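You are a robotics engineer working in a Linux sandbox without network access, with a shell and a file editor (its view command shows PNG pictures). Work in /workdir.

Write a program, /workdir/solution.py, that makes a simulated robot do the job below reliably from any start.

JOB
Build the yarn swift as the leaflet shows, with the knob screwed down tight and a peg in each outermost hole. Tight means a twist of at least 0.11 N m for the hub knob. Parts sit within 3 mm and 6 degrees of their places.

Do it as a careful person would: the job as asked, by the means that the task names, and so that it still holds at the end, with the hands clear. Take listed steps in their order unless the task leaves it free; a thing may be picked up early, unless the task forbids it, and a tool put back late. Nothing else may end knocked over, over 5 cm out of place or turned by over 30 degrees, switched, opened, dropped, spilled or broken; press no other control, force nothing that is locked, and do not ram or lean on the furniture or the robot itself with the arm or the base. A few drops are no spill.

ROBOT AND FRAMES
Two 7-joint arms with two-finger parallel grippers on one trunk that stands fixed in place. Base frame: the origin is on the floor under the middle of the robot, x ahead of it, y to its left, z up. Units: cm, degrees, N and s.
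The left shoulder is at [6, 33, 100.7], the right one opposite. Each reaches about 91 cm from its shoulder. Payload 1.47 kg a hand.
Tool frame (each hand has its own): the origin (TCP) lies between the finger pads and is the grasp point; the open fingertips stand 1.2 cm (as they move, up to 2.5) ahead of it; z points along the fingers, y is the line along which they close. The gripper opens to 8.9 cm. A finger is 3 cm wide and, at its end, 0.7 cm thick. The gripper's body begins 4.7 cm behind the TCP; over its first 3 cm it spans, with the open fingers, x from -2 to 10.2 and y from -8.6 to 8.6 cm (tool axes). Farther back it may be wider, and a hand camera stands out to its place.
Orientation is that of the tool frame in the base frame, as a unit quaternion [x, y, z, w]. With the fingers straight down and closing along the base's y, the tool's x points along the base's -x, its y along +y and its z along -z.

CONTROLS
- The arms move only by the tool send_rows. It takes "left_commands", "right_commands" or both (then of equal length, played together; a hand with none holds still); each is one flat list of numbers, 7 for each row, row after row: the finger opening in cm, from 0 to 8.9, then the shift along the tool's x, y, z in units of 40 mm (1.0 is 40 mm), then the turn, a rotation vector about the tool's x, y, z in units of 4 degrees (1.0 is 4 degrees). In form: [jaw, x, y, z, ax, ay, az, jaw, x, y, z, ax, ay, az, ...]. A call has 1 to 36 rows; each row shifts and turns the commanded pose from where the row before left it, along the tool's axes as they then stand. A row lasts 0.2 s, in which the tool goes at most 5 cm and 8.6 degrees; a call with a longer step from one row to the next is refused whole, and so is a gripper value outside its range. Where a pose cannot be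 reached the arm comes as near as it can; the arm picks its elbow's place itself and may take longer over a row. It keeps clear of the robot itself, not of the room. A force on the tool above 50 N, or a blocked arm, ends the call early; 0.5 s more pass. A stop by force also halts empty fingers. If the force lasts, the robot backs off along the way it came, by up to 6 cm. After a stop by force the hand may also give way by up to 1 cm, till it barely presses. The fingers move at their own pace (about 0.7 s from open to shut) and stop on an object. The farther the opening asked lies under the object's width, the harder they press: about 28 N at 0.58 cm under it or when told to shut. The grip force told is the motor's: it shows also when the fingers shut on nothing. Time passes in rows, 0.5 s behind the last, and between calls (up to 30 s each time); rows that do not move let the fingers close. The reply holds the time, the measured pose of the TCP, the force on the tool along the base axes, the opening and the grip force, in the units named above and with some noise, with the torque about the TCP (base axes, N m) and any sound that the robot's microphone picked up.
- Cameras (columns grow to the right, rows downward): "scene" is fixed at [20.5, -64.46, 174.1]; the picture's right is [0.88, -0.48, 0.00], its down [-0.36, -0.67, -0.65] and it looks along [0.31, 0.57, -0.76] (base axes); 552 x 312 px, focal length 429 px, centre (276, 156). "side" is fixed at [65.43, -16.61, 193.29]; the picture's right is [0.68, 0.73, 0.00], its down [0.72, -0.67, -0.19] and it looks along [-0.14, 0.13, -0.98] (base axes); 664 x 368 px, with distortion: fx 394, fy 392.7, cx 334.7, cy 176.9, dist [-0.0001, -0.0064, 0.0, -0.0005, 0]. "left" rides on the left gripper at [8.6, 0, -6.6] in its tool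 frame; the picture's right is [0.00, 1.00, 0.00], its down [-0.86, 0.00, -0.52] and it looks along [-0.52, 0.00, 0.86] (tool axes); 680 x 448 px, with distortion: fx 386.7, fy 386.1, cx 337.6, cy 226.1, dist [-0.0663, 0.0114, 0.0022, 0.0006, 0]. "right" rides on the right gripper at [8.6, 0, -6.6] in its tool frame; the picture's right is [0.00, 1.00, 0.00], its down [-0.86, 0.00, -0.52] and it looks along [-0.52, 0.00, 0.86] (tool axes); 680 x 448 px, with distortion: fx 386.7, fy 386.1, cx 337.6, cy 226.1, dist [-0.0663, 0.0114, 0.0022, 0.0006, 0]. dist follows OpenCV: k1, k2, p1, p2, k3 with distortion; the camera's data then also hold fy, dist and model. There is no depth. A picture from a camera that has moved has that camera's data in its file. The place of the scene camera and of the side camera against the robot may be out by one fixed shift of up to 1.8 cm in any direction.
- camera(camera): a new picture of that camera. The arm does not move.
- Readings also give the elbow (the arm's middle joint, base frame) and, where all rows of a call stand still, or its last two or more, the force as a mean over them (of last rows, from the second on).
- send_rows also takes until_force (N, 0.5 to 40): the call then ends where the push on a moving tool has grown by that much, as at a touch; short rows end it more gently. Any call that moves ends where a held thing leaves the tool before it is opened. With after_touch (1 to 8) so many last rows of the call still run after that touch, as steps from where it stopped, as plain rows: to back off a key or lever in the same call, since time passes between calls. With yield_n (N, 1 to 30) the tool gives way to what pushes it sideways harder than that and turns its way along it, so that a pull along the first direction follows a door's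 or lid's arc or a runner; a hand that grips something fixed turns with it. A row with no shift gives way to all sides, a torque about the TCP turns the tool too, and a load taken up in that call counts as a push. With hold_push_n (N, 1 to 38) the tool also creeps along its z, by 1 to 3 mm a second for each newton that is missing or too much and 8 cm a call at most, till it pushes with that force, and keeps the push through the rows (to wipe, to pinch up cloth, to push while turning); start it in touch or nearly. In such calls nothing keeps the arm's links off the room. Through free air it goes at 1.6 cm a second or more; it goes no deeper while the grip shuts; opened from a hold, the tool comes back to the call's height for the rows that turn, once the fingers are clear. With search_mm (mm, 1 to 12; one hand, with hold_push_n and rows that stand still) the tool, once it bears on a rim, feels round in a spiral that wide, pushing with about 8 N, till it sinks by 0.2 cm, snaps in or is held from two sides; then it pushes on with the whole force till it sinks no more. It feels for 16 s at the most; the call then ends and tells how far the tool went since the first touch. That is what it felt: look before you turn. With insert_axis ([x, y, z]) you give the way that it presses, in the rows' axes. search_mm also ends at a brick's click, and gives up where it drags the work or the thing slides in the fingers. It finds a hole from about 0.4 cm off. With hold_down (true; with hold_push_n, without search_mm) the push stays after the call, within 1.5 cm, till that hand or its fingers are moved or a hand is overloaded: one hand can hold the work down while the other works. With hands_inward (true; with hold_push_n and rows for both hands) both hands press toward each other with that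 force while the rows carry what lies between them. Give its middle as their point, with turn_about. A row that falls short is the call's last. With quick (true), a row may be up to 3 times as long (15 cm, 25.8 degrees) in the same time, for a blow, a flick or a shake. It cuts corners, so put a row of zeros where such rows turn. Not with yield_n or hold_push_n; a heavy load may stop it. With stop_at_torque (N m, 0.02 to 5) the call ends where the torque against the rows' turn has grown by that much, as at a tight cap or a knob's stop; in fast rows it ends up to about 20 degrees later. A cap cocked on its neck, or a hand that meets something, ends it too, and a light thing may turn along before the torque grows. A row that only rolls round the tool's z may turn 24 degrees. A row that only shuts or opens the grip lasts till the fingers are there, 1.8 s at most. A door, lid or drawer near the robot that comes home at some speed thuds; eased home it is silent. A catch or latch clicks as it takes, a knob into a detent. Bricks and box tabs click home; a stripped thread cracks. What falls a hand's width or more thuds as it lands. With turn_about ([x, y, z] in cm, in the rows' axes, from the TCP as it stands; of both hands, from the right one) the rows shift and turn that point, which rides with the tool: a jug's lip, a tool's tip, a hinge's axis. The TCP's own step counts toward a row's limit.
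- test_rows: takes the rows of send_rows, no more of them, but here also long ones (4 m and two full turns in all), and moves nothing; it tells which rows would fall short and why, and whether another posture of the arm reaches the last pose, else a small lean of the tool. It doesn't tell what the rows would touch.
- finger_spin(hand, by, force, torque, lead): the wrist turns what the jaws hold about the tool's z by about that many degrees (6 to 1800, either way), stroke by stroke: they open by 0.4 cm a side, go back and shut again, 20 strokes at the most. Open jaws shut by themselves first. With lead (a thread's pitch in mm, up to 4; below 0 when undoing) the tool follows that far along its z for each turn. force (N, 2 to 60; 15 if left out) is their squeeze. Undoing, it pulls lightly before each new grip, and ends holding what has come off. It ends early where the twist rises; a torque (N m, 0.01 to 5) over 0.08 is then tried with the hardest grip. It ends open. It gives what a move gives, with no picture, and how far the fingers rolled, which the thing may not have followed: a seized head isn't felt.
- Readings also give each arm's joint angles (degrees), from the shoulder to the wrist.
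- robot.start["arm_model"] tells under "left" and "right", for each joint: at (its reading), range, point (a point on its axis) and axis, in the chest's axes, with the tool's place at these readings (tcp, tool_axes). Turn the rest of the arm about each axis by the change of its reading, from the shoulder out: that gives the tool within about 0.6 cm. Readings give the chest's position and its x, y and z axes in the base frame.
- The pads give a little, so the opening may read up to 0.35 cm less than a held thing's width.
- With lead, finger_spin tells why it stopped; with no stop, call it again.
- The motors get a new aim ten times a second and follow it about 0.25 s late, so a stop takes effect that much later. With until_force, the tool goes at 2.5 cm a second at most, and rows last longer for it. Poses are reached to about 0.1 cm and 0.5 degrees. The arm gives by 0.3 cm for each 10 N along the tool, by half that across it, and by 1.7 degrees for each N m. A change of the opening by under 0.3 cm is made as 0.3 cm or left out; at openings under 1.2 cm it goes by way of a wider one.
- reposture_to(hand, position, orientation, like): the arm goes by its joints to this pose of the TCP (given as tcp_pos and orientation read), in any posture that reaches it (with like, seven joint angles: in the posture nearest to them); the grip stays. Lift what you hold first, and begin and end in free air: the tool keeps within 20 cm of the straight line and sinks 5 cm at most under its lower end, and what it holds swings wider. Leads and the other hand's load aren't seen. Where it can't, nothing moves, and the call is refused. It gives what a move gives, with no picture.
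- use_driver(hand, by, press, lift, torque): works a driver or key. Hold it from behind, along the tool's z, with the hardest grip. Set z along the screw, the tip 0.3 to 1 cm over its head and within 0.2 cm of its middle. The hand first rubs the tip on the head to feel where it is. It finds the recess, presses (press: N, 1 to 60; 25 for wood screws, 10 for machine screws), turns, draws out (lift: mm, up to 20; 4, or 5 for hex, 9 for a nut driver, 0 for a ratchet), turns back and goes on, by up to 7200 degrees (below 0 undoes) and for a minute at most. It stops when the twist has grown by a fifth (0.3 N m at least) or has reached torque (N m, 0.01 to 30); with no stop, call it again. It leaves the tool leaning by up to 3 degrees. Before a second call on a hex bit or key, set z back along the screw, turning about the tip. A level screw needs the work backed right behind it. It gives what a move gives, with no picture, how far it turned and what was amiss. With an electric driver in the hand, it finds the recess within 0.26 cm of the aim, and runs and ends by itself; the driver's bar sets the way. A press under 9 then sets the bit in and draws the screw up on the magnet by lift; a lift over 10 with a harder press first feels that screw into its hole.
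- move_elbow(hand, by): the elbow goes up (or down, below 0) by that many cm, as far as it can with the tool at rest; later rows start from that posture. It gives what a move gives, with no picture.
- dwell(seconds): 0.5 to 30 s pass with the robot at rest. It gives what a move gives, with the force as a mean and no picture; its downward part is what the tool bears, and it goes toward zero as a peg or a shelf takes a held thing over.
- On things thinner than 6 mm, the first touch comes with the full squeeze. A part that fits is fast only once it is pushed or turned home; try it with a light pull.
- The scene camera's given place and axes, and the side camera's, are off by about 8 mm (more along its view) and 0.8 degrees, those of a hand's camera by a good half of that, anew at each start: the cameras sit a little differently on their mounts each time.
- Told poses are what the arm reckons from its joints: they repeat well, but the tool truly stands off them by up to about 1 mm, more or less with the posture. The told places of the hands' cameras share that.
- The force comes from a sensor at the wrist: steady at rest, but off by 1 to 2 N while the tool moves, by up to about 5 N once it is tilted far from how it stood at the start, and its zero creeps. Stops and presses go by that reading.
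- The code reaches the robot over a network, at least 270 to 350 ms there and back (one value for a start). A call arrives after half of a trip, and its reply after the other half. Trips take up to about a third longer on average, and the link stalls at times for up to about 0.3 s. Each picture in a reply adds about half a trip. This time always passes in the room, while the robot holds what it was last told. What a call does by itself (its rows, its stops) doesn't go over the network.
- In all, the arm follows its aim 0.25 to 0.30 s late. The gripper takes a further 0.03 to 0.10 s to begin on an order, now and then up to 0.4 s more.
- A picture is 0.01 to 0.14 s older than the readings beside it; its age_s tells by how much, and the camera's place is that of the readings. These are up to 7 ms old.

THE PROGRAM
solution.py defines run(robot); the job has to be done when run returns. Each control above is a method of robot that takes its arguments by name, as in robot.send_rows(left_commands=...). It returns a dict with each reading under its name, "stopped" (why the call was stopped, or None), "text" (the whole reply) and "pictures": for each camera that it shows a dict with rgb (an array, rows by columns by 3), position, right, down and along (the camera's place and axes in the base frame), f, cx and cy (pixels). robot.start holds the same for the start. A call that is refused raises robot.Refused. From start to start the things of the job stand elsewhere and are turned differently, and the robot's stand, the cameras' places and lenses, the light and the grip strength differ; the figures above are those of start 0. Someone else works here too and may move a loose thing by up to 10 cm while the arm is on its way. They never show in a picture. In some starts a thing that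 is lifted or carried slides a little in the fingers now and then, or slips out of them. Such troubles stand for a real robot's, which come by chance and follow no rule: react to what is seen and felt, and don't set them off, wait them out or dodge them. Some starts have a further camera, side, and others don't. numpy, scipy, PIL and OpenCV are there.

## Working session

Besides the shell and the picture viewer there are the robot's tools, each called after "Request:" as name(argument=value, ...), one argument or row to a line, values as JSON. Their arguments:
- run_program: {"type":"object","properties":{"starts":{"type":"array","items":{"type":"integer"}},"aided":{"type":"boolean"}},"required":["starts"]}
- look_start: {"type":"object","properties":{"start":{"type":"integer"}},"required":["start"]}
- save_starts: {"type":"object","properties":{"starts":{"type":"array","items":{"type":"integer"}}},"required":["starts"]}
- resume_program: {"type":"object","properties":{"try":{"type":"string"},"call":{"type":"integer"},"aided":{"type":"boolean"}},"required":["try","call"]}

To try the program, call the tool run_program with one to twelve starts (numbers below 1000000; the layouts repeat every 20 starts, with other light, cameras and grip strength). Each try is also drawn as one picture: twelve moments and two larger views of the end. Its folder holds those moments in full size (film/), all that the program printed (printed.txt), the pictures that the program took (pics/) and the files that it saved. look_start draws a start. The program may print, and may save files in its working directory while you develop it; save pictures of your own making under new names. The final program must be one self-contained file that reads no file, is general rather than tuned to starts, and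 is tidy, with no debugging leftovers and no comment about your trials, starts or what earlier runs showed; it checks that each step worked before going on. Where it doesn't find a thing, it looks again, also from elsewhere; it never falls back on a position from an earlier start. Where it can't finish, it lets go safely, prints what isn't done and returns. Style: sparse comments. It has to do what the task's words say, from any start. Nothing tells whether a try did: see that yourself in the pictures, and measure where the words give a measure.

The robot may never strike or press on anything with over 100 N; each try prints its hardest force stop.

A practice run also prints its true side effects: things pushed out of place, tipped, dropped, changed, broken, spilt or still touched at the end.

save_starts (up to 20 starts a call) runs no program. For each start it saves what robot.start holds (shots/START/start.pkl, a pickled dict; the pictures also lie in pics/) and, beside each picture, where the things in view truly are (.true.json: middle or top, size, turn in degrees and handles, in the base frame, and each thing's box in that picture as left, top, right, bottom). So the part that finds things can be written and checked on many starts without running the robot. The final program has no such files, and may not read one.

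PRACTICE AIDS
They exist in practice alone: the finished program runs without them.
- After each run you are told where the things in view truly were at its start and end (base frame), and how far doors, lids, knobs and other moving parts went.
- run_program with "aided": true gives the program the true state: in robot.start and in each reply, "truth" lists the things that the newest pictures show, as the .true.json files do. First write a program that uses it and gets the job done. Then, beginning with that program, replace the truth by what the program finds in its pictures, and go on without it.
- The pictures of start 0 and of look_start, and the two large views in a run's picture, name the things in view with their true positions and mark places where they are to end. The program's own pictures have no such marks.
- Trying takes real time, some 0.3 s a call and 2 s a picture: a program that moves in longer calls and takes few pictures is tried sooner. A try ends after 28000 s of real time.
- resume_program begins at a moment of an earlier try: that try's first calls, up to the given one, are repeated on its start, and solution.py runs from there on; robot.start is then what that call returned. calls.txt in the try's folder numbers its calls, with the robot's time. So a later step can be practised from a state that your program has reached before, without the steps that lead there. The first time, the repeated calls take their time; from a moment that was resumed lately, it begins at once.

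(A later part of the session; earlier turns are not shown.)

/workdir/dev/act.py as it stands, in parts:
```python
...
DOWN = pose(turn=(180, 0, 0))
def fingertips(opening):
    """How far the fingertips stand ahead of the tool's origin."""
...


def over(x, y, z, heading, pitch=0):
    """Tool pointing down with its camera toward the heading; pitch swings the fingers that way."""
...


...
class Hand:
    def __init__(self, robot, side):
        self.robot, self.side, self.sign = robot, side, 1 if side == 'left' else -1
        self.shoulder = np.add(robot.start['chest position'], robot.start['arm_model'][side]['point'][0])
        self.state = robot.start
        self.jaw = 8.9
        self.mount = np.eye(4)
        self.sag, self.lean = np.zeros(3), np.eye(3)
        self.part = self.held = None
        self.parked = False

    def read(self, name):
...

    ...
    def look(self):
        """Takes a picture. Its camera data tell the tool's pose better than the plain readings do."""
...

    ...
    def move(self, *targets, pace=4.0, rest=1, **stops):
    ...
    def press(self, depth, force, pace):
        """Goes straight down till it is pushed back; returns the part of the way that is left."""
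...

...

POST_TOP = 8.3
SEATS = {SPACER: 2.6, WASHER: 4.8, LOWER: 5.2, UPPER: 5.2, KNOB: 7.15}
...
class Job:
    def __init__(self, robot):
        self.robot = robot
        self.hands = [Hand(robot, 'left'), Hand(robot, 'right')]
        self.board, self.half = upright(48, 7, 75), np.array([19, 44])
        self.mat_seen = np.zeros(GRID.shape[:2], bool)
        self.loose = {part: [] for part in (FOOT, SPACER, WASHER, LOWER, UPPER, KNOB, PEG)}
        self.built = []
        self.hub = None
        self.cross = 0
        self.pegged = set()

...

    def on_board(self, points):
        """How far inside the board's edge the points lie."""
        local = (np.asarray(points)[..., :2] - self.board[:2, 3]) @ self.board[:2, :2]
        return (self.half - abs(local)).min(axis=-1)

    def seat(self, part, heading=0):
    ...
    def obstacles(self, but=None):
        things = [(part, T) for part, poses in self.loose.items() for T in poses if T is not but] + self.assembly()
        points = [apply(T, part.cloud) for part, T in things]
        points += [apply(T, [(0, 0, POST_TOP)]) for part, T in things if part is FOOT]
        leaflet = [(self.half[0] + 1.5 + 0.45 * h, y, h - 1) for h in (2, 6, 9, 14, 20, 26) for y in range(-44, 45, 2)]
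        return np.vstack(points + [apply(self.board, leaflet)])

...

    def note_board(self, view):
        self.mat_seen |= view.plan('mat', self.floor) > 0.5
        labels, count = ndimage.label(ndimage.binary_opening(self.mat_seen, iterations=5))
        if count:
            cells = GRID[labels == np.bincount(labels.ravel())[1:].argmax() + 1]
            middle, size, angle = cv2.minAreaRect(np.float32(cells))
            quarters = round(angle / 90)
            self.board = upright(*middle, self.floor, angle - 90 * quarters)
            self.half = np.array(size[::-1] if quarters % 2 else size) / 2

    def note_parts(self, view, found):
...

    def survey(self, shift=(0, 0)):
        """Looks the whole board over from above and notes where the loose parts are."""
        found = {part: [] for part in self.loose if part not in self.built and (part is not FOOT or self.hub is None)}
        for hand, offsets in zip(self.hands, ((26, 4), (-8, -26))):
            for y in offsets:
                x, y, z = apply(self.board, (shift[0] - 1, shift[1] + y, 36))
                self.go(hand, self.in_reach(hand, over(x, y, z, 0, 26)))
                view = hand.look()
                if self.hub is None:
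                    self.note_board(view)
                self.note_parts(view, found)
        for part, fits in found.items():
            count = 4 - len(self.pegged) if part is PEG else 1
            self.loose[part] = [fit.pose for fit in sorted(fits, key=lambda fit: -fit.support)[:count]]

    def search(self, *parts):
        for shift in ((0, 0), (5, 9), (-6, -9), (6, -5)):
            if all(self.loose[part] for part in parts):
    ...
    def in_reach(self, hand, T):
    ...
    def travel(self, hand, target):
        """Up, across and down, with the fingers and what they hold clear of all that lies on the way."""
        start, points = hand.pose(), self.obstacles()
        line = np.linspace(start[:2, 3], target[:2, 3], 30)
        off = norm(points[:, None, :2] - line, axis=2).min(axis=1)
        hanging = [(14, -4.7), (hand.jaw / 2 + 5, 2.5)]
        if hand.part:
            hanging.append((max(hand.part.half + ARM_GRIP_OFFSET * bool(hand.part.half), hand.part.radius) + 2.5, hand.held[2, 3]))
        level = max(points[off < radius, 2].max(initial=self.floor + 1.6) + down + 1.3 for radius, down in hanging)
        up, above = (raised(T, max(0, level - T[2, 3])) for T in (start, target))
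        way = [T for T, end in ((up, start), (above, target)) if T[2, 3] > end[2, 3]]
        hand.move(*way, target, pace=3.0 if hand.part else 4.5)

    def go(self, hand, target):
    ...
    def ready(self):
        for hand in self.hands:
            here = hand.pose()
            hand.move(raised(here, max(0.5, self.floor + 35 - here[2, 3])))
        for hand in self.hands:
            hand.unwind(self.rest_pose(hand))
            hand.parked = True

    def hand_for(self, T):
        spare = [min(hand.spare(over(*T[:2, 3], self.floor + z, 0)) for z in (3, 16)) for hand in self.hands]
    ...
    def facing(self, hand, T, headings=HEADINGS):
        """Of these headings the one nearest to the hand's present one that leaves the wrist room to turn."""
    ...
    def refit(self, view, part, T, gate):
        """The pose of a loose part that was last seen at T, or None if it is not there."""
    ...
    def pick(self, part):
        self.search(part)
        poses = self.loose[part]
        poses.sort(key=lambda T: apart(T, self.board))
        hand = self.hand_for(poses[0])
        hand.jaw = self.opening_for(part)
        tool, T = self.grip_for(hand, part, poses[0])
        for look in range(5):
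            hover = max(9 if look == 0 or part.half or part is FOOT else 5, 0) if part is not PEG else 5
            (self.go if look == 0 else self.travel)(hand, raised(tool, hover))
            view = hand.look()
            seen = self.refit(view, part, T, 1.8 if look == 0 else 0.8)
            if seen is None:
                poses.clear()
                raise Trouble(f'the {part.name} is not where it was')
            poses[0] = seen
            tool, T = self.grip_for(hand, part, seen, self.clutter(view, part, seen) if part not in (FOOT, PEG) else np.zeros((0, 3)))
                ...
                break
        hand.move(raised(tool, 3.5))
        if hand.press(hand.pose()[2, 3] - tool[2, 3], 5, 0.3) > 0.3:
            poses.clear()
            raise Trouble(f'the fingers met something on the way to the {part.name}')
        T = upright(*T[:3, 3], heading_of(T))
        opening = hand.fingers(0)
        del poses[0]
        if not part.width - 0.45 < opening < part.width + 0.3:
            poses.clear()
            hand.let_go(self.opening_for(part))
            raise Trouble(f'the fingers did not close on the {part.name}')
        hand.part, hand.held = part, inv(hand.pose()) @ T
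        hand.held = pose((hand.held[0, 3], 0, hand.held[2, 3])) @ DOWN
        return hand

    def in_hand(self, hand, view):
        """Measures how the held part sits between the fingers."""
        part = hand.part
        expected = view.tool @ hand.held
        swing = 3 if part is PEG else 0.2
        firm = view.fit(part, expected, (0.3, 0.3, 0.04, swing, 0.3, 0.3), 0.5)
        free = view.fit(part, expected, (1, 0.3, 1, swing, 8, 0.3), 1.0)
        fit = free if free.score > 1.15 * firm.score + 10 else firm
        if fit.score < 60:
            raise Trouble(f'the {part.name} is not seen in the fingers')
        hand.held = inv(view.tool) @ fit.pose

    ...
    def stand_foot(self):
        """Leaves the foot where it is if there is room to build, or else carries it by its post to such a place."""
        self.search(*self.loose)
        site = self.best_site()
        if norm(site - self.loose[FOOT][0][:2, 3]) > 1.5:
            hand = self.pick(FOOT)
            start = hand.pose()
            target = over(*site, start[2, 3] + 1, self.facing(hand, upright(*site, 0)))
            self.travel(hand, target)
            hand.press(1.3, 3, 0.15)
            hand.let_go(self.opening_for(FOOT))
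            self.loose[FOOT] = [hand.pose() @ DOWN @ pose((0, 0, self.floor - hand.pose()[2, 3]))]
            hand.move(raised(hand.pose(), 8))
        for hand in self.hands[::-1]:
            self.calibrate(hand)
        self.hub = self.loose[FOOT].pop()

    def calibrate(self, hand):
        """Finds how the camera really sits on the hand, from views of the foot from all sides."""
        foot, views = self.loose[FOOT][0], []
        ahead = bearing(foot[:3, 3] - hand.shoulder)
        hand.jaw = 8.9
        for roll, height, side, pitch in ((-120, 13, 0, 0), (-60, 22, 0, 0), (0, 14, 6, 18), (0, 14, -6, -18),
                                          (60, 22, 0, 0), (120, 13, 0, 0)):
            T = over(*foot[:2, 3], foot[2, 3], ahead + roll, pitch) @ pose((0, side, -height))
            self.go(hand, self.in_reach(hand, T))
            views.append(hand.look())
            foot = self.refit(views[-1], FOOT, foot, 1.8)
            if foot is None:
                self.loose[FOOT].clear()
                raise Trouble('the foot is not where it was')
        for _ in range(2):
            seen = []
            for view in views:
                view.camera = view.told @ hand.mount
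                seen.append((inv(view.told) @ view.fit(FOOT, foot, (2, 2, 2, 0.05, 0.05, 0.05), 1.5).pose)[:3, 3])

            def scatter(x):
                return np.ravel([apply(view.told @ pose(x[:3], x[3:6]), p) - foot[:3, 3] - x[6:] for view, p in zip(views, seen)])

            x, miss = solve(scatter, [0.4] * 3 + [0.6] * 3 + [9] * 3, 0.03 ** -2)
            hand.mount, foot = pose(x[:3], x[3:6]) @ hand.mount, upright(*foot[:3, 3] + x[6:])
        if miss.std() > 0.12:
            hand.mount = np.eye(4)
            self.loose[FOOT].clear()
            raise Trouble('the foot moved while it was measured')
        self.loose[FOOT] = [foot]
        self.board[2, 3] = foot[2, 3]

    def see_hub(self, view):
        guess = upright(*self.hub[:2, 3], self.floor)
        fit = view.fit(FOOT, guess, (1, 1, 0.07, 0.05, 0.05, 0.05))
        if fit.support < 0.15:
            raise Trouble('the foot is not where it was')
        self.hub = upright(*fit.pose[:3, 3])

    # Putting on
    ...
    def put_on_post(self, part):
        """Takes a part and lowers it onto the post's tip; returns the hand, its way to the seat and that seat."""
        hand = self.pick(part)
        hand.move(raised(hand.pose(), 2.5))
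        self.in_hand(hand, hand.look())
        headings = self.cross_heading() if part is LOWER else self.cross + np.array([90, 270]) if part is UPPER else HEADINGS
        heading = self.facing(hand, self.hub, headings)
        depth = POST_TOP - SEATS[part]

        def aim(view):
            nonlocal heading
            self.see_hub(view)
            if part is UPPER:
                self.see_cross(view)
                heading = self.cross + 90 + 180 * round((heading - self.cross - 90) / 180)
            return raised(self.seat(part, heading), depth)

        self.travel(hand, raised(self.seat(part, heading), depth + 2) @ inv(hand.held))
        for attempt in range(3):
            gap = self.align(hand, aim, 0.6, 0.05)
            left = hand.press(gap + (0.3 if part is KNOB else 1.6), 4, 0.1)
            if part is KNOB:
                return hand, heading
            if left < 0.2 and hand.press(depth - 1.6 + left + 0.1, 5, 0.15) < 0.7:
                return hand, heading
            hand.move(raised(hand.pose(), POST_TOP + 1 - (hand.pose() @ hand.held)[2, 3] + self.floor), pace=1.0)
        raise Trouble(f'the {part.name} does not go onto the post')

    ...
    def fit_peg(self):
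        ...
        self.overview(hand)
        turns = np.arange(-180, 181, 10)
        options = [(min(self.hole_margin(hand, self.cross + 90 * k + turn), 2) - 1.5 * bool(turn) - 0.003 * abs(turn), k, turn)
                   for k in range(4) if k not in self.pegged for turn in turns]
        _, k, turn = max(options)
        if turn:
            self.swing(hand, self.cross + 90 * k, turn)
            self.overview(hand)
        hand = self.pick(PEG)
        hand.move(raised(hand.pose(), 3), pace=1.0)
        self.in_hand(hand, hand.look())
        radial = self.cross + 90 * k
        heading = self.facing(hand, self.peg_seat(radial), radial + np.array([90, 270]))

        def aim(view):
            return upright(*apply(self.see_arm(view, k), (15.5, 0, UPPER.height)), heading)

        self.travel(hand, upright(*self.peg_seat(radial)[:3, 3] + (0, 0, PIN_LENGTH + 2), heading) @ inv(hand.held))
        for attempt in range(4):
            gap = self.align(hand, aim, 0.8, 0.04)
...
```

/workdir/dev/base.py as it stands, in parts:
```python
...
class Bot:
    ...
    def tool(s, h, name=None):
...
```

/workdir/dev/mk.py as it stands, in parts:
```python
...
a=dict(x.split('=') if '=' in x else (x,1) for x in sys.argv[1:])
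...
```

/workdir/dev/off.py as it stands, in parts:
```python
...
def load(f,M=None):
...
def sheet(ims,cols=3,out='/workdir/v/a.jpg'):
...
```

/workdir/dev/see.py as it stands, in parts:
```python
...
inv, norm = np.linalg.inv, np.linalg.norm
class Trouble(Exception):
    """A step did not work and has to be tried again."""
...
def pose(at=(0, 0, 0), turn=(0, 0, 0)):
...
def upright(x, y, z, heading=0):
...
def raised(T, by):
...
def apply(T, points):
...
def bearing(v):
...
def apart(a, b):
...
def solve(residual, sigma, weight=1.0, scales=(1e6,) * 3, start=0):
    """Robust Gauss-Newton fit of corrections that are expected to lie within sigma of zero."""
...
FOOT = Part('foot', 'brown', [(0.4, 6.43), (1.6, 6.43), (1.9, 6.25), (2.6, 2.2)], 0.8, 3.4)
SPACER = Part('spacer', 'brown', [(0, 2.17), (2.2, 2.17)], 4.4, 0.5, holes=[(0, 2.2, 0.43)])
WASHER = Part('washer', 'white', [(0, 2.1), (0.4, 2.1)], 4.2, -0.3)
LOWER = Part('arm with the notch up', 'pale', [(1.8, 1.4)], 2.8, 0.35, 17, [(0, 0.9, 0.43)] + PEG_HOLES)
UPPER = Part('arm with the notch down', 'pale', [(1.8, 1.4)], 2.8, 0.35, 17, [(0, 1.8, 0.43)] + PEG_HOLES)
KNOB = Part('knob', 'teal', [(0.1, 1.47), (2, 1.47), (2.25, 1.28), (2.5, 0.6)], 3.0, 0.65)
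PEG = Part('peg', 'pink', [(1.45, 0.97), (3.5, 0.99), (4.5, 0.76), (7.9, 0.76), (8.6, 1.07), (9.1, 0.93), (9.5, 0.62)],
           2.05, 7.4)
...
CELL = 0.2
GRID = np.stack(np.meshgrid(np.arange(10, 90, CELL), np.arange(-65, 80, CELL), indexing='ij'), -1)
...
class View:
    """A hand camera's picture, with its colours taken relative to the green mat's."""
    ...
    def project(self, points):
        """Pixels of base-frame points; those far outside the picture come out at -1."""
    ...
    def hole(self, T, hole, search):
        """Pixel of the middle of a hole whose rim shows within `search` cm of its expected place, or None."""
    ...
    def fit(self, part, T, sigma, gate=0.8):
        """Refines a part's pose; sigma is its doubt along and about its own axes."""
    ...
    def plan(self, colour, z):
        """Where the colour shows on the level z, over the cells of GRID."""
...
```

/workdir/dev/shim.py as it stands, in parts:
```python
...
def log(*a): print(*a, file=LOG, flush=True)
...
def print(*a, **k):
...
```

```bash
cd /workdir && cat dev/shim.py dev/mk.py dev/off.py dev/sheet.py; ls runs | tail -30
```

```text
# ---- development shim ----
import pickle, time, traceback, os
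np.set_printoptions(precision=2, suppress=True, linewidth=200)
LOG = open('log.txt', 'w')
def log(*a): print(*a, file=LOG, flush=True)
class Spy:
    def __init__(s, r): s.r = r; s.start = r.start; s.Refused = r.Refused; s.n = CALL0; s.truth = {}; s.clock = 0
    def __getattr__(s, k):
        f = getattr(s.r, k)
        def g(**kw):
            out = f(**kw); s.n += 1; s.clock = out.get('clock', s.clock)
            if k == 'camera': s.seen = out.get('truth'); s.pic = out['pictures'][kw['camera']]
            elif k != 'test_rows':
                h = kw.get('hand') or ('left' if 'left_commands' in kw else 'right')
                n = len(kw.get(h + '_commands', [])) // 7
                log(f'  #{s.n} {s.clock:.0f}s {k[:6]} {h[0]} n={n}', out[h + '_tcp_pos'], 'F', out[h + '_force'], 'open', out[h + '_opening'], 'j', [round(a) for a in out[h + '_joint angles']], {a: out[a] for a in ('fingers rolled', 'strokes') if a in out} or '', 'STOP ' + out['stopped'] if out['stopped'] else '')
            return out
        return g
def fmt(T): return f'{T[:3,3]} hd {heading_of(T):.1f} tilt {min(tilt_of(T),180-tilt_of(T)):.1f}'
TRUE = {'foot': 'foot', 'spacer': 'spacer', 'washer': 'washer', 'knob': 'knob', 'peg': 'peg'}
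def truth(part, T):
    c = [t for t in SPY.seen or [] if TRUE.get(part.name, 'swift arm') in t['name']]
    if not c: return ''
    t = min(c, key=lambda t: norm(np.array(t['centre'][:2]) - T[:2, 3]))
    return f"true {t['centre'][:2]} z {t['foot_top_z'][0]} yaw {t['yaw']} tilt {t['tilt']}"
_look = Hand.look
def look(self):
    v = _look(self); v.n = SPY.n
    fr = traceback.extract_stack()[-2]
    log(f'#{SPY.n} look {self.side[0]} in {fr.name}', fmt(v.tool))
    if SAVE:
        pic = dict(SPY.pic); pic['rgb'] = cv2.imencode('.png', pic['rgb'])[1]
        pickle.dump(dict(pic=pic, mount=self.mount, truth=SPY.seen, where=fr.name, side=self.side, part=self.part and self.part.name, held=self.held, opening=self.read('opening'), hub=JOB.hub, floor=JOB.floor, cross=JOB.cross), open(f'v_{SPY.n:04d}.pkl', 'wb'))
    return v
Hand.look = look
_fit = View.fit
def fit(self, part, T, sigma, gate=0.8):
    f = _fit(self, part, T, sigma, gate); who = traceback.extract_stack()[-2].name
    if who not in ('find', 'find_arms', 'calibrate', '<listcomp>'):
        D = inv(T) @ f.pose
        log(f'    {who} {part.name[-6:]} {fmt(f.pose)} d {D[:3,3]} {rotvec(D)} sc {f.score:.0f} su {f.support:.2f} h {len(f.holes)}', truth(part, f.pose))
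    return f
View.fit = fit
_solve = solve
def solve(residual, sigma, *a, **k):
    x, e = _solve(residual, sigma, *a, **k)
    if residual.__name__ == 'scatter': log('    calib', x, 'std %.3f' % e.std())
    return x, e
_survey = Job.survey
def survey(self, *a, **k):
    _survey(self, *a, **k); log('board', fmt(self.board), self.half)
    for p, L in self.loose.items(): log('   ', p.name, [fmt(T) for T in L])
Job.survey = survey
def dump(job):
    names = lambda p: p and p.name
    d = {k: v for k, v in vars(job).items() if k not in ('robot', 'hands', 'loose', 'built')}
    d['loose'] = {p.name: L for p, L in job.loose.items()}; d['built'] = [p.name for p in job.built]
    d['hands'] = [{k: (names(v) if k == 'part' else v) for k, v in vars(h).items() if k not in ('robot', 'state')} for h in job.hands]
    return d
_steps = Job.steps
def steps(self):
    for i, (name, step) in enumerate(_steps(self)):
        if i < STEP0: continue
        if i >= STEP1: return
        log(f'=== step {i} {name} at call {SPY.n}')
        pickle.dump((i, SPY.n, dump(self)), open(f'state_{i}.pkl', 'wb'))
        yield name, step
Job.steps = steps
_print = print
def print(*a, **k):
    _print(*a, **k)
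    if 'file' not in k: _print('!!!', *a, file=LOG, flush=True)
STEP0 = CALL0 = 0
def run(robot):
    global SPY, JOB, STEP0, CALL0
    if RESUME: STEP0, CALL0, d = pickle.loads(RESUME)
    SPY = Spy(robot)
    if RESUME:
        SPY.start = {**SPY.r.dwell(seconds=0.5), 'chest position': [0, 0, 100.7], 'arm_model': {'left': {'point': [[6, 33, 0]]}, 'right': {'point': [[6, -33, 0]]}}}; SPY.n += 1
    JOB = job = Job(SPY)
    if RESUME:
        P = {p.name: p for p in job.loose}
        for h, v in zip(job.hands, d.pop('hands')): vars(h).update(v); h.part = P.get(h.part)
        job.loose = {P[k]: v for k, v in d.pop('loose').items()}; job.built = [P[k] for k in d.pop('built')]
        vars(job).update(d); job.ready = lambda: None
    t = time.time()
    try: job.build()
    except Exception: print(traceback.format_exc()[-600:])
    print('calls', SPY.n, 'clock %.0f' % SPY.clock, 'real %.0f' % (time.time() - t))
"""mk.py [final] [resume=runs/X/state_i.pkl] [until=n] [extra=file] [save=0]"""
import sys,pickle,zlib,base64
a=dict(x.split('=') if '=' in x else (x,1) for x in sys.argv[1:])
s=open('/workdir/dev/see.py').read()+open('/workdir/dev/act.py').read()
if 'final' not in a:
    r='None'
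    if 'resume' in a:
        b=open(a['resume'],'rb').read(); print('resume at call',pickle.loads(b)[1]); r='__import__("zlib").decompress(__import__("base64").b64decode(%r))'%base64.b64encode(zlib.compress(b))
    s+='\nRESUME = %s\nSTEP1 = %s\nSAVE = %s\n'%(r,a.get('until',99),a.get('save',1))+open('/workdir/dev/shim.py').read()
    if 'extra' in a: s+=open(a['extra']).read()
open('/workdir/solution.py','w').write(s); compile(s,'s','exec')
import sys,pickle,glob,json,time; sys.path.insert(0,'/workdir/dev')
from see import *
np.set_printoptions(precision=2,suppress=True,linewidth=170)
def mount(x): return inv(CAMERA)@pose(CAMERA[:3,3]+x[:3],Rotation.from_rotvec(x[3:],degrees=True).as_matrix()@CAMERA[:3,:3])
M2={'left':mount(np.array([0,.037,-.189, -.16,-.151,.289])),'right':mount(np.array([.192,.249,0, .077,0,.156]))}
def load(f,M=None):
    d=pickle.load(open(glob.glob(f)[0],'rb')); h=list(d['pictures'])[0]
    return View(d['pictures'][h],M[h] if M else np.eye(4)),d
def draw(v,fits,scale=.75):
    im=np.ascontiguousarray((v.image*[70,105,90]*1.1).clip(0,255).astype(np.uint8)[:,:,::-1])
    for part,T in fits:
        g=np.stack(np.meshgrid(np.arange(680.),np.arange(448.)),-1).reshape(-1,2)[::3]
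        e=part.gap(inv(T)@v.camera,v.rays(g))*v.f
        for q in g[abs(e)<.6].astype(int): im[q[1],q[0]]=(0,0,255)
        for x,h,r in part.holes:
            for q in v.project(apply(T,[x,0,h]+r*ring(np.arange(0,360,20)))): cv2.circle(im,tuple(q.round().astype(int)),0,(255,255,0),-1)
    return cv2.resize(im,None,fx=scale,fy=scale,interpolation=cv2.INTER_AREA) if scale!=1 else im
def sheet(ims,cols=3,out='/workdir/v/a.jpg'):
    while len(ims)%cols: ims.append(ims[0]*0)
    cv2.imwrite(out,np.vstack([np.hstack(ims[i:i+cols]) for i in range(0,len(ims),cols)]),[1,92])
import sys,pickle,cv2,numpy as np,glob,os
def load(f):
    if f.endswith('.pkl'):
        r=pickle.load(open(f,'rb')); p=list(r['pictures'].values())[0] if 'pictures' in r else r
        return p['rgb'][:,:,::-1].copy()
    return cv2.imread(f)
out,cols,scale=sys.argv[1],int(sys.argv[2]),float(sys.argv[3])
ims=[]
for f in sys.argv[4:]:
    im=load(f); im=cv2.resize(im,(int(680*scale),int(448*scale)),interpolation=cv2.INTER_AREA if scale<1 else cv2.INTER_CUBIC)
    cv2.putText(im,os.path.basename(f)[:-4],(3,14),0,0.5,(0,0,255),1); ims.append(im)
while len(ims)%cols: ims.append(ims[0]*0)
cv2.imwrite(out,np.vstack([np.hstack(ims[i:i+cols]) for i in range(0,len(ims),cols)]))
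002_start2
003_start2
004_start2
005_start2
006_start2
007_start2
008_start2
009_start2
010_start2
011_start0
011_start1
011_start10
011_start11
011_start14
011_start3
011_start4
011_start5
011_start6
011_start7
011_start8
011_start9
012_start2
```

```bash
cd /workdir && ls runs/012_start2 | head -80 | tr '\n' ' '; echo; tail -40 runs/012_start2/log.txt | cut -c1-230
```

```text
calls.txt film film.png log.txt pics printed.txt solution.py state_0.pkl state_1.pkl v_0006.pkl v_0008.pkl v_0011.pkl v_0013.pkl v_0015.pkl v_0017.pkl v_0026.pkl v_0028.pkl v_0030.pkl v_0032.pkl v_0034.pkl v_0036.pkl v_0039.pkl v_0041.pkl v_0043.pkl v_0045.pkl v_0047.pkl v_0049.pkl v_0051.pkl v_0053.pkl v_0056.pkl v_0058.pkl v_0061.pkl v_0063.pkl v_0065.pkl v_0067.pkl v_0072.pkl v_0074.pkl v_0076.pkl v_0078.pkl v_0080.pkl v_0082.pkl v_0085.pkl v_0087.pkl v_0090.pkl v_0092.pkl v_0094.pkl v_0096.pkl 
    see_hub foot [38.18  3.1  75.48] hd -0.0 tilt 0.0 d [ 0.   -0.01 -0.02] [-0.  0.  0.] sc 526 su 0.63 h 0 true [38.2, 3.1] z 75.3 yaw -37.0 tilt 0
  #91 168s send_r r n=2 [36.29, 1.37, 85.57] F [-1.7, -1.8, 4.4] open 4.03 j [-53, -42, 94, 126, 51, 61, -27]  
#92 look r in align [36.29  1.53 85.6 ] hd 39.9 tilt 1.2
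    in_hand spacer [38.27  3.05 84.64] hd 39.9 tilt 0.2 d [ 0. -0. -0.] [ 0.01 -0.01  0.  ] sc 86 su 0.15 h 0 true [36.2, 1.4] z 81.7 yaw -116.0 tilt 22
    in_hand spacer [38.28  3.06 84.6 ] hd 39.9 tilt 0.6 d [ 0.01 -0.   -0.05] [ 0.   -0.37  0.  ] sc 86 su 0.15 h 0 true [36.2, 1.4] z 81.7 yaw -116.0 tilt 22
    see_hub foot [38.21  3.11 75.48] hd 0.0 tilt 0.0 d [ 0.02  0.01 -0.03] [0. 0. 0.] sc 546 su 0.65 h 0 true [38.2, 3.1] z 75.3 yaw -37.0 tilt 0
  #93 170s send_r r n=2 [36.2, 1.52, 85.04] F [-0.2, -0.1, -0.2] open 4.03 j [-54, -43, 95, 126, 51, 60, -28]  
#94 look r in align [36.2   1.66 85.08] hd 40.0 tilt 1.0
    in_hand spacer [38.17  3.19 84.13] hd 40.0 tilt 0.0 d [-0.   -0.    0.02] [-0.    0.02  0.  ] sc 88 su 0.15 h 0 true [36.1, 1.5] z 81.2 yaw -116.0 tilt 22
    in_hand spacer [38.32  3.31 83.89] hd 40.0 tilt 5.4 d [ 0.19  0.   -0.22] [ 0.   -5.31  0.  ] sc 88 su 0.15 h 0 true [36.1, 1.5] z 81.2 yaw -116.0 tilt 22
    see_hub foot [38.2   3.13 75.47] hd 0.0 tilt 0.0 d [-0.    0.02 -0.03] [ 0.  0. -0.] sc 531 su 0.61 h 0 true [38.2, 3.1] z 75.3 yaw -37.0 tilt 0
  #95 172s send_r r n=2 [36.24, 1.45, 85.37] F [-0.5, -0.2, -0.1] open 4.03 j [-54, -42, 95, 126, 51, 60, -27]  
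#96 look r in align [36.22  1.58 85.38] hd 40.0 tilt 1.0
    in_hand spacer [38.19  3.11 84.42] hd 40.0 tilt 0.0 d [ 0.    0.   -0.01] [ 0.01 -0.02  0.  ] sc 87 su 0.15 h 0 true [36.2, 1.4] z 81.5 yaw -116.0 tilt 22
    in_hand spacer [38.22  3.14 84.35] hd 40.0 tilt 1.2 d [ 0.04  0.   -0.08] [ 0.01 -1.2   0.  ] sc 87 su 0.15 h 0 true [36.2, 1.4] z 81.5 yaw -116.0 tilt 22
    see_hub foot [38.16  3.12 75.48] hd 0.0 tilt 0.0 d [-0.04 -0.01 -0.02] [-0.  0.  0.] sc 546 su 0.64 h 0 true [38.2, 3.1] z 75.3 yaw -37.0 tilt 0
  #97 176s send_r r n=23 [36.25, 1.42, 84.46] F [-0.4, -0.5, 0.2] open 4.03 j [-55, -43, 96, 126, 52, 59, -28]  STOP stopped in row 12 (right hand): the force on the tool changed by as much as was asked; the commanded pose now lie
  #98 178s send_r r n=3 [36.24, 1.42, 85.72] F [-0.1, 0.1, -0.3] open 4.03 j [-53, -42, 94, 126, 50, 61, -27]  
!!! trouble: the spacer does not go onto the post
!!! ine 827, in put_on_post
    raise Trouble(f'the {part.name} does not go onto the post')
<run_path>.Trouble: the spacer does not go onto the post

During handling of the above exception, another exception occurred:

Traceback (most recent call last):
  File "solution.py", line 1046, in run
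    try: job.build()
         ~~~~~~~~~^^
  File "solution.py", line 947, in build
    self.attempt(step)
    ~~~~~~~~~~~~^^^^^^
  File "solution.py", line 942, in attempt
    self.recover()
    ~~~~~~~~~~~~^^
  File "solution.py", line 922, in recover
    raise Trouble('holding')
<run_path>.Trouble: holding

!!! calls 98 clock 178 real 194
```

View /workdir/start0/pics/000_scene.png

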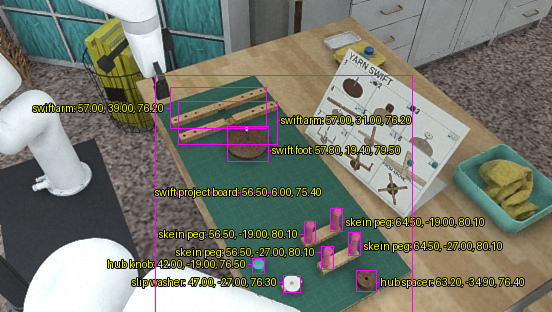

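```bash
cd /workdir && cat >> dev/off.py <<'EOF'
def loadv(f):
    d=pickle.load(open(f,'rb')); p=dict(d['pic']); p['rgb']=cv2.imdecode(p['rgb'],1)
    v=View(p,d['mount']); v.raw=p['rgb'][:,:,::-1].copy(); return v,d
PARTS={p.name:p for p in (FOOT,SPACER,WASHER,LOWER,UPPER,KNOB,PEG)}
EOF
cat > dev/vs.py <<'EOF'
"""vs.py run cols scale n n n ... : sheet of logged views"""
import sys,os; sys.path.insert(0,'/workdir/dev')
from off import *
run=glob.glob('/workdir/runs/'+sys.argv[1]+'*')[0]; cols=int(sys.argv[2]); sc=float(sys.argv[3]); ims=[]
if os.path.exists('/workdir/v/a.jpg'): os.remove('/workdir/v/a.jpg')
for n in sys.argv[4:]:
    v,d=loadv(f'{run}/v_{int(n):04d}.pkl'); im=cv2.resize(v.raw,None,fx=sc,fy=sc,interpolation=cv2.INTER_AREA if sc<1 else cv2.INTER_CUBIC)
    cv2.putText(im,n+' '+d['where'],(3,14),0,.5,(0,0,255),1); ims.append(im)
sheet(ims,cols)
EOF
python dev/vs.py 012 2 1 67 72 74 76
```

```text
(no output)
```

View /workdir/v/a.jpg

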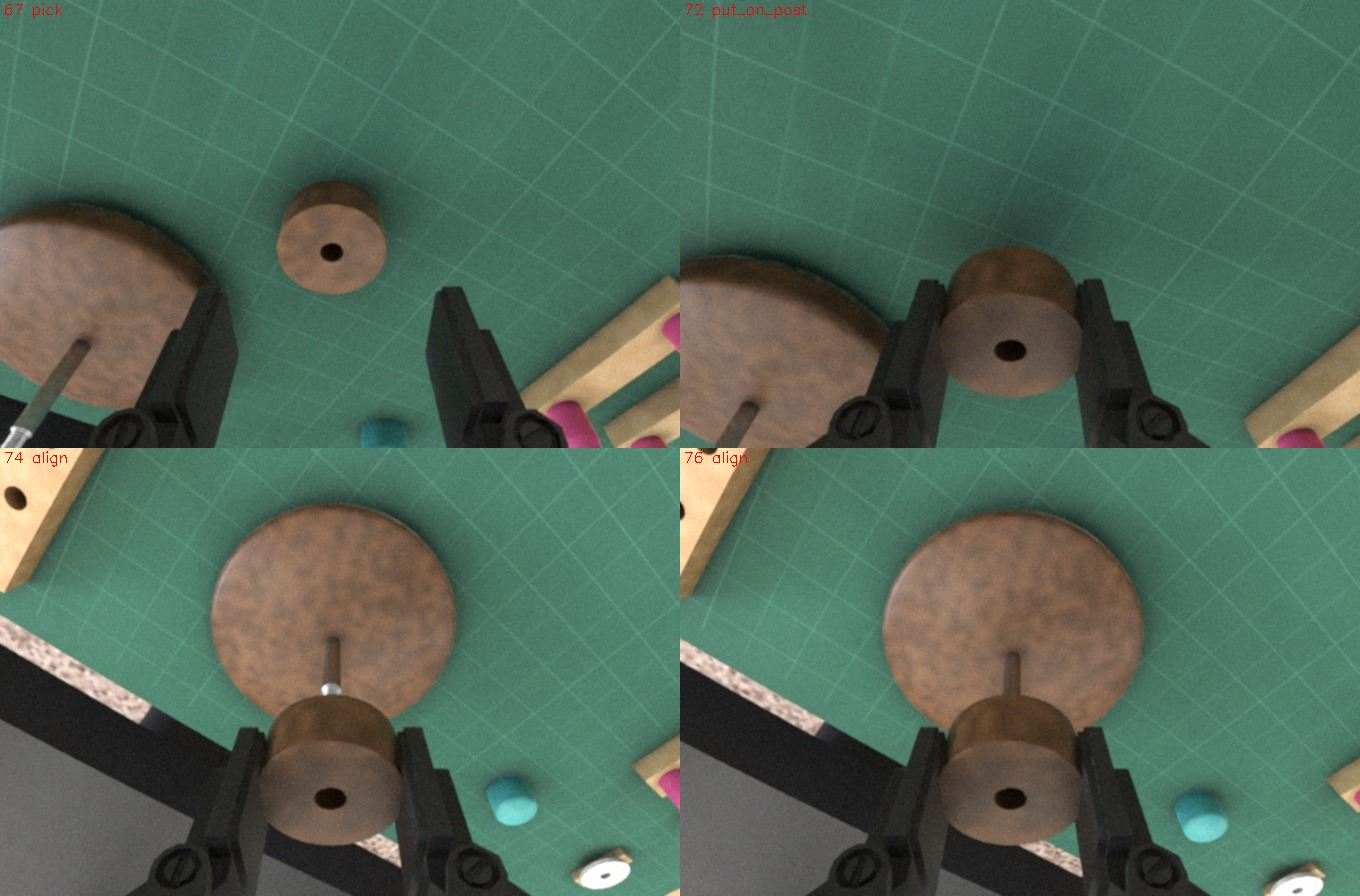

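```bash
cd /workdir && grep -A12 '^#72 look' runs/012_start2/log.txt | cut -c1-200; grep calib runs/012_start2/log.txt | grep std | cut -c1-200; cat > /tmp/t6.py <<'EOF'
import sys; sys.path.insert(0,'/workdir/dev')
from off import *
for n in (72,74,76):
    v,d=loadv(f'/workdir/runs/012_start2/v_{n:04d}.pkl')
    T=v.tool@d['held']
    print(n,[v.hole(T,SPACER.holes[0],s) for s in (.25,.5,1.)], v.project(apply(T,[(0,0,2.2)])))
EOF
python /tmp/t6.py
```

```text
#72 look r in put_on_post [48.57 -4.6  80.76] hd 24.9 tilt 0.0
    in_hand spacer [48.5  -4.65 77.84] hd 24.9 tilt 0.0 d [-0.13 -0.02 -0.01] [-0.05  0.03  0.  ] sc 284 su 0.58 h 1 true [48.5, -4.7] z 77.7 yaw -132.0 tilt 0
    in_hand spacer [48.49 -4.65 77.83] hd 24.9 tilt 0.1 d [-0.14 -0.01 -0.02] [-0.05  0.19  0.  ] sc 281 su 0.57 h 1 true [48.5, -4.7] z 77.7 yaw -132.0 tilt 0
  #73 146s send_r r n=10 [38.19, 3.0, 88.71] F [-0.1, 0.0, -0.2] open 4.08 j [-58, -42, 95, 118, 47, 67, -25]  
#74 look r in align [38.2   3.11 88.71] hd 40.3 tilt 0.0
    in_hand spacer [38.16  3.05 85.79] hd 40.3 tilt 0.1 d [ 0.01  0.   -0.  ] [-0.04  0.    0.  ] sc 74 su 0.10 h 1 true [38.2, 3.0] z 85.7 yaw -117.0 tilt 0
    in_hand spacer [39.25  3.91 87.  ] hd 40.3 tilt 0.2 d [ 1.4  -0.05  1.21] [-0.   -0.12 -0.  ] sc 41 su 0.02 h 1 true [38.2, 3.0] z 85.7 yaw -117.0 tilt 0
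    see_hub foot [38.19  3.12 75.48] hd -0.0 tilt 0.0 d [-0.    0.12 -0.03] [ 0.  0. -0.] sc 436 su 0.65 h 0 true [38.2, 3.1] z 75.3 yaw -37.0 tilt 0
  #75 148s send_r r n=3 [38.27, 3.03, 87.34] F [0.6, 0.1, 0.0] open 4.08 j [-59, -43, 97, 119, 49, 65, -26]  
#76 look r in align [38.27  3.18 87.31] hd 39.8 tilt 0.1
    in_hand spacer [38.22  3.12 84.4 ] hd 39.8 tilt 0.1 d [-0. -0.  0.] [ 0.01  0.01 -0.  ] sc 58 su 0.06 h 1 true [38.2, 3.1] z 84.3 yaw -117.0 tilt 0
    in_hand spacer [40.24  4.69 86.32] hd 39.8 tilt 0.8 d [ 2.55 -0.09  1.92] [ 0.    0.97 -0.  ] sc 84 su 0.14 h 0 true [38.2, 3.1] z 84.3 yaw -117.0 tilt 0
    see_hub foot [38.18  3.14 75.51] hd 0.0 tilt 0.0 d [-0.01  0.02 -0.  ] [ 0.  0. -0.] sc 420 su 0.59 h 0 true [38.2, 3.1] z 75.3 yaw -37.0 tilt 0
    calib [ 0.3   0.01 -0.24  0.15 -0.25  0.24 -0.1   0.25  0.17] std 0.025
    calib [ 0.04  0.07 -0.11  0.02 -0.14  0.3   0.   -0.    0.12] std 0.022
    calib [-0.14  0.18 -0.18 -0.04  0.36  0.55  0.02 -0.1   0.23] std 0.032
    calib [ 0.06  0.04 -0.07  0.   -0.2   0.26  0.   -0.    0.09] std 0.028
72 [array([329.91, 350.54]), array([329.91, 350.54]), array([330.09, 350.78])] [[329.64 347.92]]
74 [array([329.96, 350.51]), array([330.04, 350.45]), array([329.87, 350.46])] [[330.22 350.69]]
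76 [array([330.19, 350.64]), array([330.27, 350.4 ]), array([330.1 , 350.52])] [[330.1  350.52]]
```

```bash
cd /workdir && cat > /tmp/p1.py <<'EOF'
import re
s=open('dev/act.py').read()
def rep(a,b,cnt=1):
    global s
    assert s.count(a)>=1,a
    s=s.replace(a,b,cnt)
def body(name,new):
    """replace a method"""
    global s
    m=re.search(r'    def %s\(.*?(?=\n    (def |# |@)|\n\n\n)'%name,s,re.S); assert m,name
    s=s[:m.start()]+new.strip('\n')+'\n'+s[m.end():]
rep("self.board, self.half = upright(48, 7, 75), np.array([19, 44])","self.board = upright(48, 7, 75)")
rep("POST_TOP = 8.3","BOARD_HALF = np.array([19, 44])\nPOST_TOP = 8.3")
body('on_board','''
    def on_board(self, points):
        """How far inside the board's edge the points lie."""
        return (BOARD_HALF - abs(np.asarray(points)[..., :2] - self.board[:2, 3])).min(axis=-1)
''')
s=s.replace('self.half[0]','BOARD_HALF[0]')
body('note_board','''
    def note_board(self, views):
        for view in views:
            self.mat_seen |= view.plan('mat', self.floor) > 0.5
        cover = ndimage.uniform_filter(self.mat_seen.astype(float), (2 * BOARD_HALF / CELL).astype(int), mode='constant')
        self.board[:2, 3] = GRID[cover > 0.995 * cover.max()].mean(axis=0)
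''')
body('survey','''
    def survey(self, shift=(0, 0)):
        """Looks the whole board over from above and notes where the loose parts are."""
        views = []
        for hand, offsets in zip(self.hands, ((28, 4), (-8, -28))):
            for y in offsets:
                x, y, z = apply(self.board, (shift[0] - 1, shift[1] + y, 36))
                self.go(hand, self.in_reach(hand, over(x, y, z, 0, 26)))
                views.append(hand.look())
        self.note_board(views)
        found = {part: [] for part in self.loose if part not in self.built and (part is not FOOT or self.hub is None)}
        for view in views:
            self.note_parts(view, found)
        for part, fits in found.items():
            count = 4 - len(self.pegged) if part is PEG else 1
            self.loose[part] = [fit.pose for fit in sorted(fits, key=lambda fit: -fit.support)[:count]]
''')
body('calibrate','''
    def calibrate(self, hand):
        """Finds how the camera really sits on the hand, from views of the foot from all sides and a touch on its top."""
        foot, views = self.loose[FOOT].pop(), []
        ahead = bearing(foot[:3, 3] - hand.shoulder)
        hand.jaw = 8.9
        for roll, height, side, pitch in ((120, 13, 0, 0), (60, 22, 0, 0), (0, 14, 6, 18), (0, 14, -6, -18),
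                                          (-60, 22, 0, 0), (-120, 13, 0, 0)):
            T = over(*foot[:2, 3], foot[2, 3], ahead + roll, pitch) @ pose((0, side, -height))
            self.loose[FOOT] = [foot]
            self.go(hand, self.in_reach(hand, T))
            views.append(hand.look())
            foot = self.refit(views[-1], FOOT, foot, 1.8)
            if foot is None:
                self.loose[FOOT].clear()
                raise Trouble('the foot is not where it was')
        hand.jaw = 3.5
        hand.move(over(*foot[:2, 3], foot[2, 3] + FOOT.height + fingertips(3.5) + 1.5, ahead - 120), pace=2.5)
        hand.look()
        if not 0.2 < hand.press(3, 2.5, 0.1) < 2.8:
            raise Trouble('the top of the foot was not felt')
        floor = hand.pose()[2, 3] - fingertips(hand.read('opening')) - FOOT.height
        hand.move(raised(hand.pose(), 8))

        def scatter(x):
            places = [apply(view.told @ pose(x[:3], x[3:6]), p) for view, p in zip(views, seen)]
            return np.ravel(places - np.r_[x[6:], floor])

        for _ in range(2):
            seen = [(inv(view.camera) @ view.fit(FOOT, foot, (2, 2, 2, 0.05, 0.05, 0.05), 1.5).pose)[:3, 3] for view in views]
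            x, miss = solve(scatter, [0.4] * 3 + [0.5] * 3 + [999] * 2, 0.04 ** -2)
            foot = upright(*x[6:], floor)
            for view in views:
                view.camera = view.told @ pose(x[:3], x[3:6])
        if miss.std() > 0.12:
            self.loose[FOOT].clear()
            raise Trouble('the foot moved while it was measured')
        hand.mount, self.loose[FOOT], self.board[2, 3] = pose(x[:3], x[3:6]), [foot], floor
''')
rep("foot, views = self.loose[FOOT].pop(), []","foot, views = self.loose[FOOT][0], []")
rep("hover = max(9 if look == 0 or part.half or part is FOOT else 5, 0) if part is not PEG else 5","hover = 9 if part.half or part is FOOT or (look == 0 and part is not PEG) else 5")
rep("part.width - 0.45 < opening","part.width - 0.55 < opening")
rep("""        hand.held = pose((hand.held[0, 3], 0, hand.held[2, 3])) @ DOWN
        return hand""","""        hand.held, hand.source = pose((hand.held[0, 3], 0, hand.held[2, 3])) @ DOWN, T
        hand.move(raised(hand.pose(), 3), pace=1.0)
        if part is not FOOT:
            self.in_hand(hand, hand.look())
        return hand""")
rep("self.part = self.held = None\n        self.parked","self.part = self.held = self.source = None\n        self.parked")
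rep("""        hand = self.pick(part)
        hand.move(raised(hand.pose(), 2.5))
        self.in_hand(hand, hand.look())
""","""        hand = self.pick(part)
""")
rep("""        hand = self.pick(PEG)
        hand.move(raised(hand.pose(), 3), pace=1.0)
        self.in_hand(hand, hand.look())
""","""        hand = self.pick(PEG)
""")
rep("""            start = hand.pose()
            target = over(*site, start[2, 3] + 1, self.facing(hand, upright(*site, 0)))
            self.travel(hand, target)
""","""            self.travel(hand, upright(*site, hand.source[2, 3] + 1, self.facing(hand, upright(*site, 0))) @ inv(hand.held))
""")
rep("""        expected = view.tool @ hand.held
        swing""","""        expected = view.tool @ hand.held
        if part is SPACER and apart(expected, hand.source) > 2:
            # Its outline is lost against the foot, but its hole tells whether it has moved.
            pixel = view.hole(expected, part.holes[0], 0.4)
            if pixel is None or norm(pixel - view.project(apply(expected, (0, 0, part.height)))) > 2:
                raise Trouble('the spacer slid in the fingers')
            return
        swing""")
rep("""        self.search(part)
        poses = self.loose[part]
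""","""        for hand in self.hands:
            if hand.part is part:
                self.travel(hand, raised(hand.source, 3) @ inv(hand.held))
                self.in_hand(hand, hand.look())
                return hand
        self.search(part)
        poses = self.loose[part]
""")
rep("""            if hand.part:
                raise Trouble('holding')
""","")
open('dev/act.py','w').write(s)
s=open('dev/see.py').read()
rep("(2.2, 2.17)], 4.4,","(2.2, 2.17)], 4.35,")
open('dev/see.py','w').write(s)
s=open('dev/shim.py').read()
rep(", self.half)",")")
rep("'STOP ' + out['stopped']","'STOP ' + out['stopped'][:110]")
open('dev/shim.py','w').write(s)
EOF
python /tmp/p1.py && python dev/mk.py && cat > dev/lg.sh <<'EOF'
#!/bin/bash
# lg.sh run step [step_end] [pattern]: compact log of steps
f=$(ls -d /workdir/runs/$1* | head -1)/log.txt
awk -v a="$2" -v b="${3:-$2}" '/^=== step/{on=($3>=a && $3<=b)} on' $f | grep -E "${4:-.}" | sed -E 's/ +/ /g; s/\[ /[/g; s/send_r //; s/-0\.( |\])/0\1/g; s/ 0\. / 0 /g' | cut -c1-${W:-190}
EOF
chmod +x dev/lg.sh
```

```text
(no output)
```

Request:
run_program(
  starts=[2],
  aided=true,
)

```text
start 2: the program ran to its end; ended at 659 s after 268 calls; force stops 0; side effects: none; picture: runs/013_start2/film.png
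truly, at the start (base frame, cm): swift foot middle [34.2, 3.3, 79.5], turned -32.0 degrees; hub spacer middle [54.2, 2.7, 76.4], turned -136.0 degrees; slip washer middle [35.8, -30.3, 76.3], turned 90.0 degrees; swift arm middle [46.2, 17.8, 76.2], turned 175.0 degrees; swift arm middle [45.4, 35.8, 76.2], turned -180.0 degrees; skein peg middle [45.2, -22.2, 80.1], turned 90.0 degrees; skein peg middle [53.2, -22.1, 80.1], turned 90.0 degrees; skein peg middle [45.3, -30.2, 80.1], turned 90.0 degrees; skein peg middle [53.3, -30.1, 80.1], turned 90.0 degrees; hub knob middle [36.2, -15.6, 76.5], turned -53.0 degrees; swift project board middle [45.1, 2.8, 75.4], turned -90.0 degrees; yarn swift leaflet middle [81.0, -2.5, 87.3], turned -88.0 degrees
truly, at the end (base frame, cm): swift foot middle [38.2, 4.0, 79.5], turned -42.0 degrees; hub spacer middle [38.2, 4.0, 79.0], turned -131.0 degrees; slip washer middle [38.2, 4.0, 80.3], turned 78.0 degrees; swift arm middle [38.3, 4.0, 81.4], turned 113.0 degrees; swift arm middle [38.3, 4.0, 81.4], turned 24.0 degrees; skein peg middle [44.2, -10.4, 85.5], turned 100.0 degrees; skein peg middle [52.5, 10.2, 85.5], turned 7.0 degrees; skein peg middle [24.1, -2.3, 85.5], turned 18.0 degrees; skein peg middle [32.3, 18.3, 85.5], turned 107.0 degrees; hub knob middle [38.2, 4.0, 83.7], turned -117.0 degrees
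calls 268 clock 659 real 935
```

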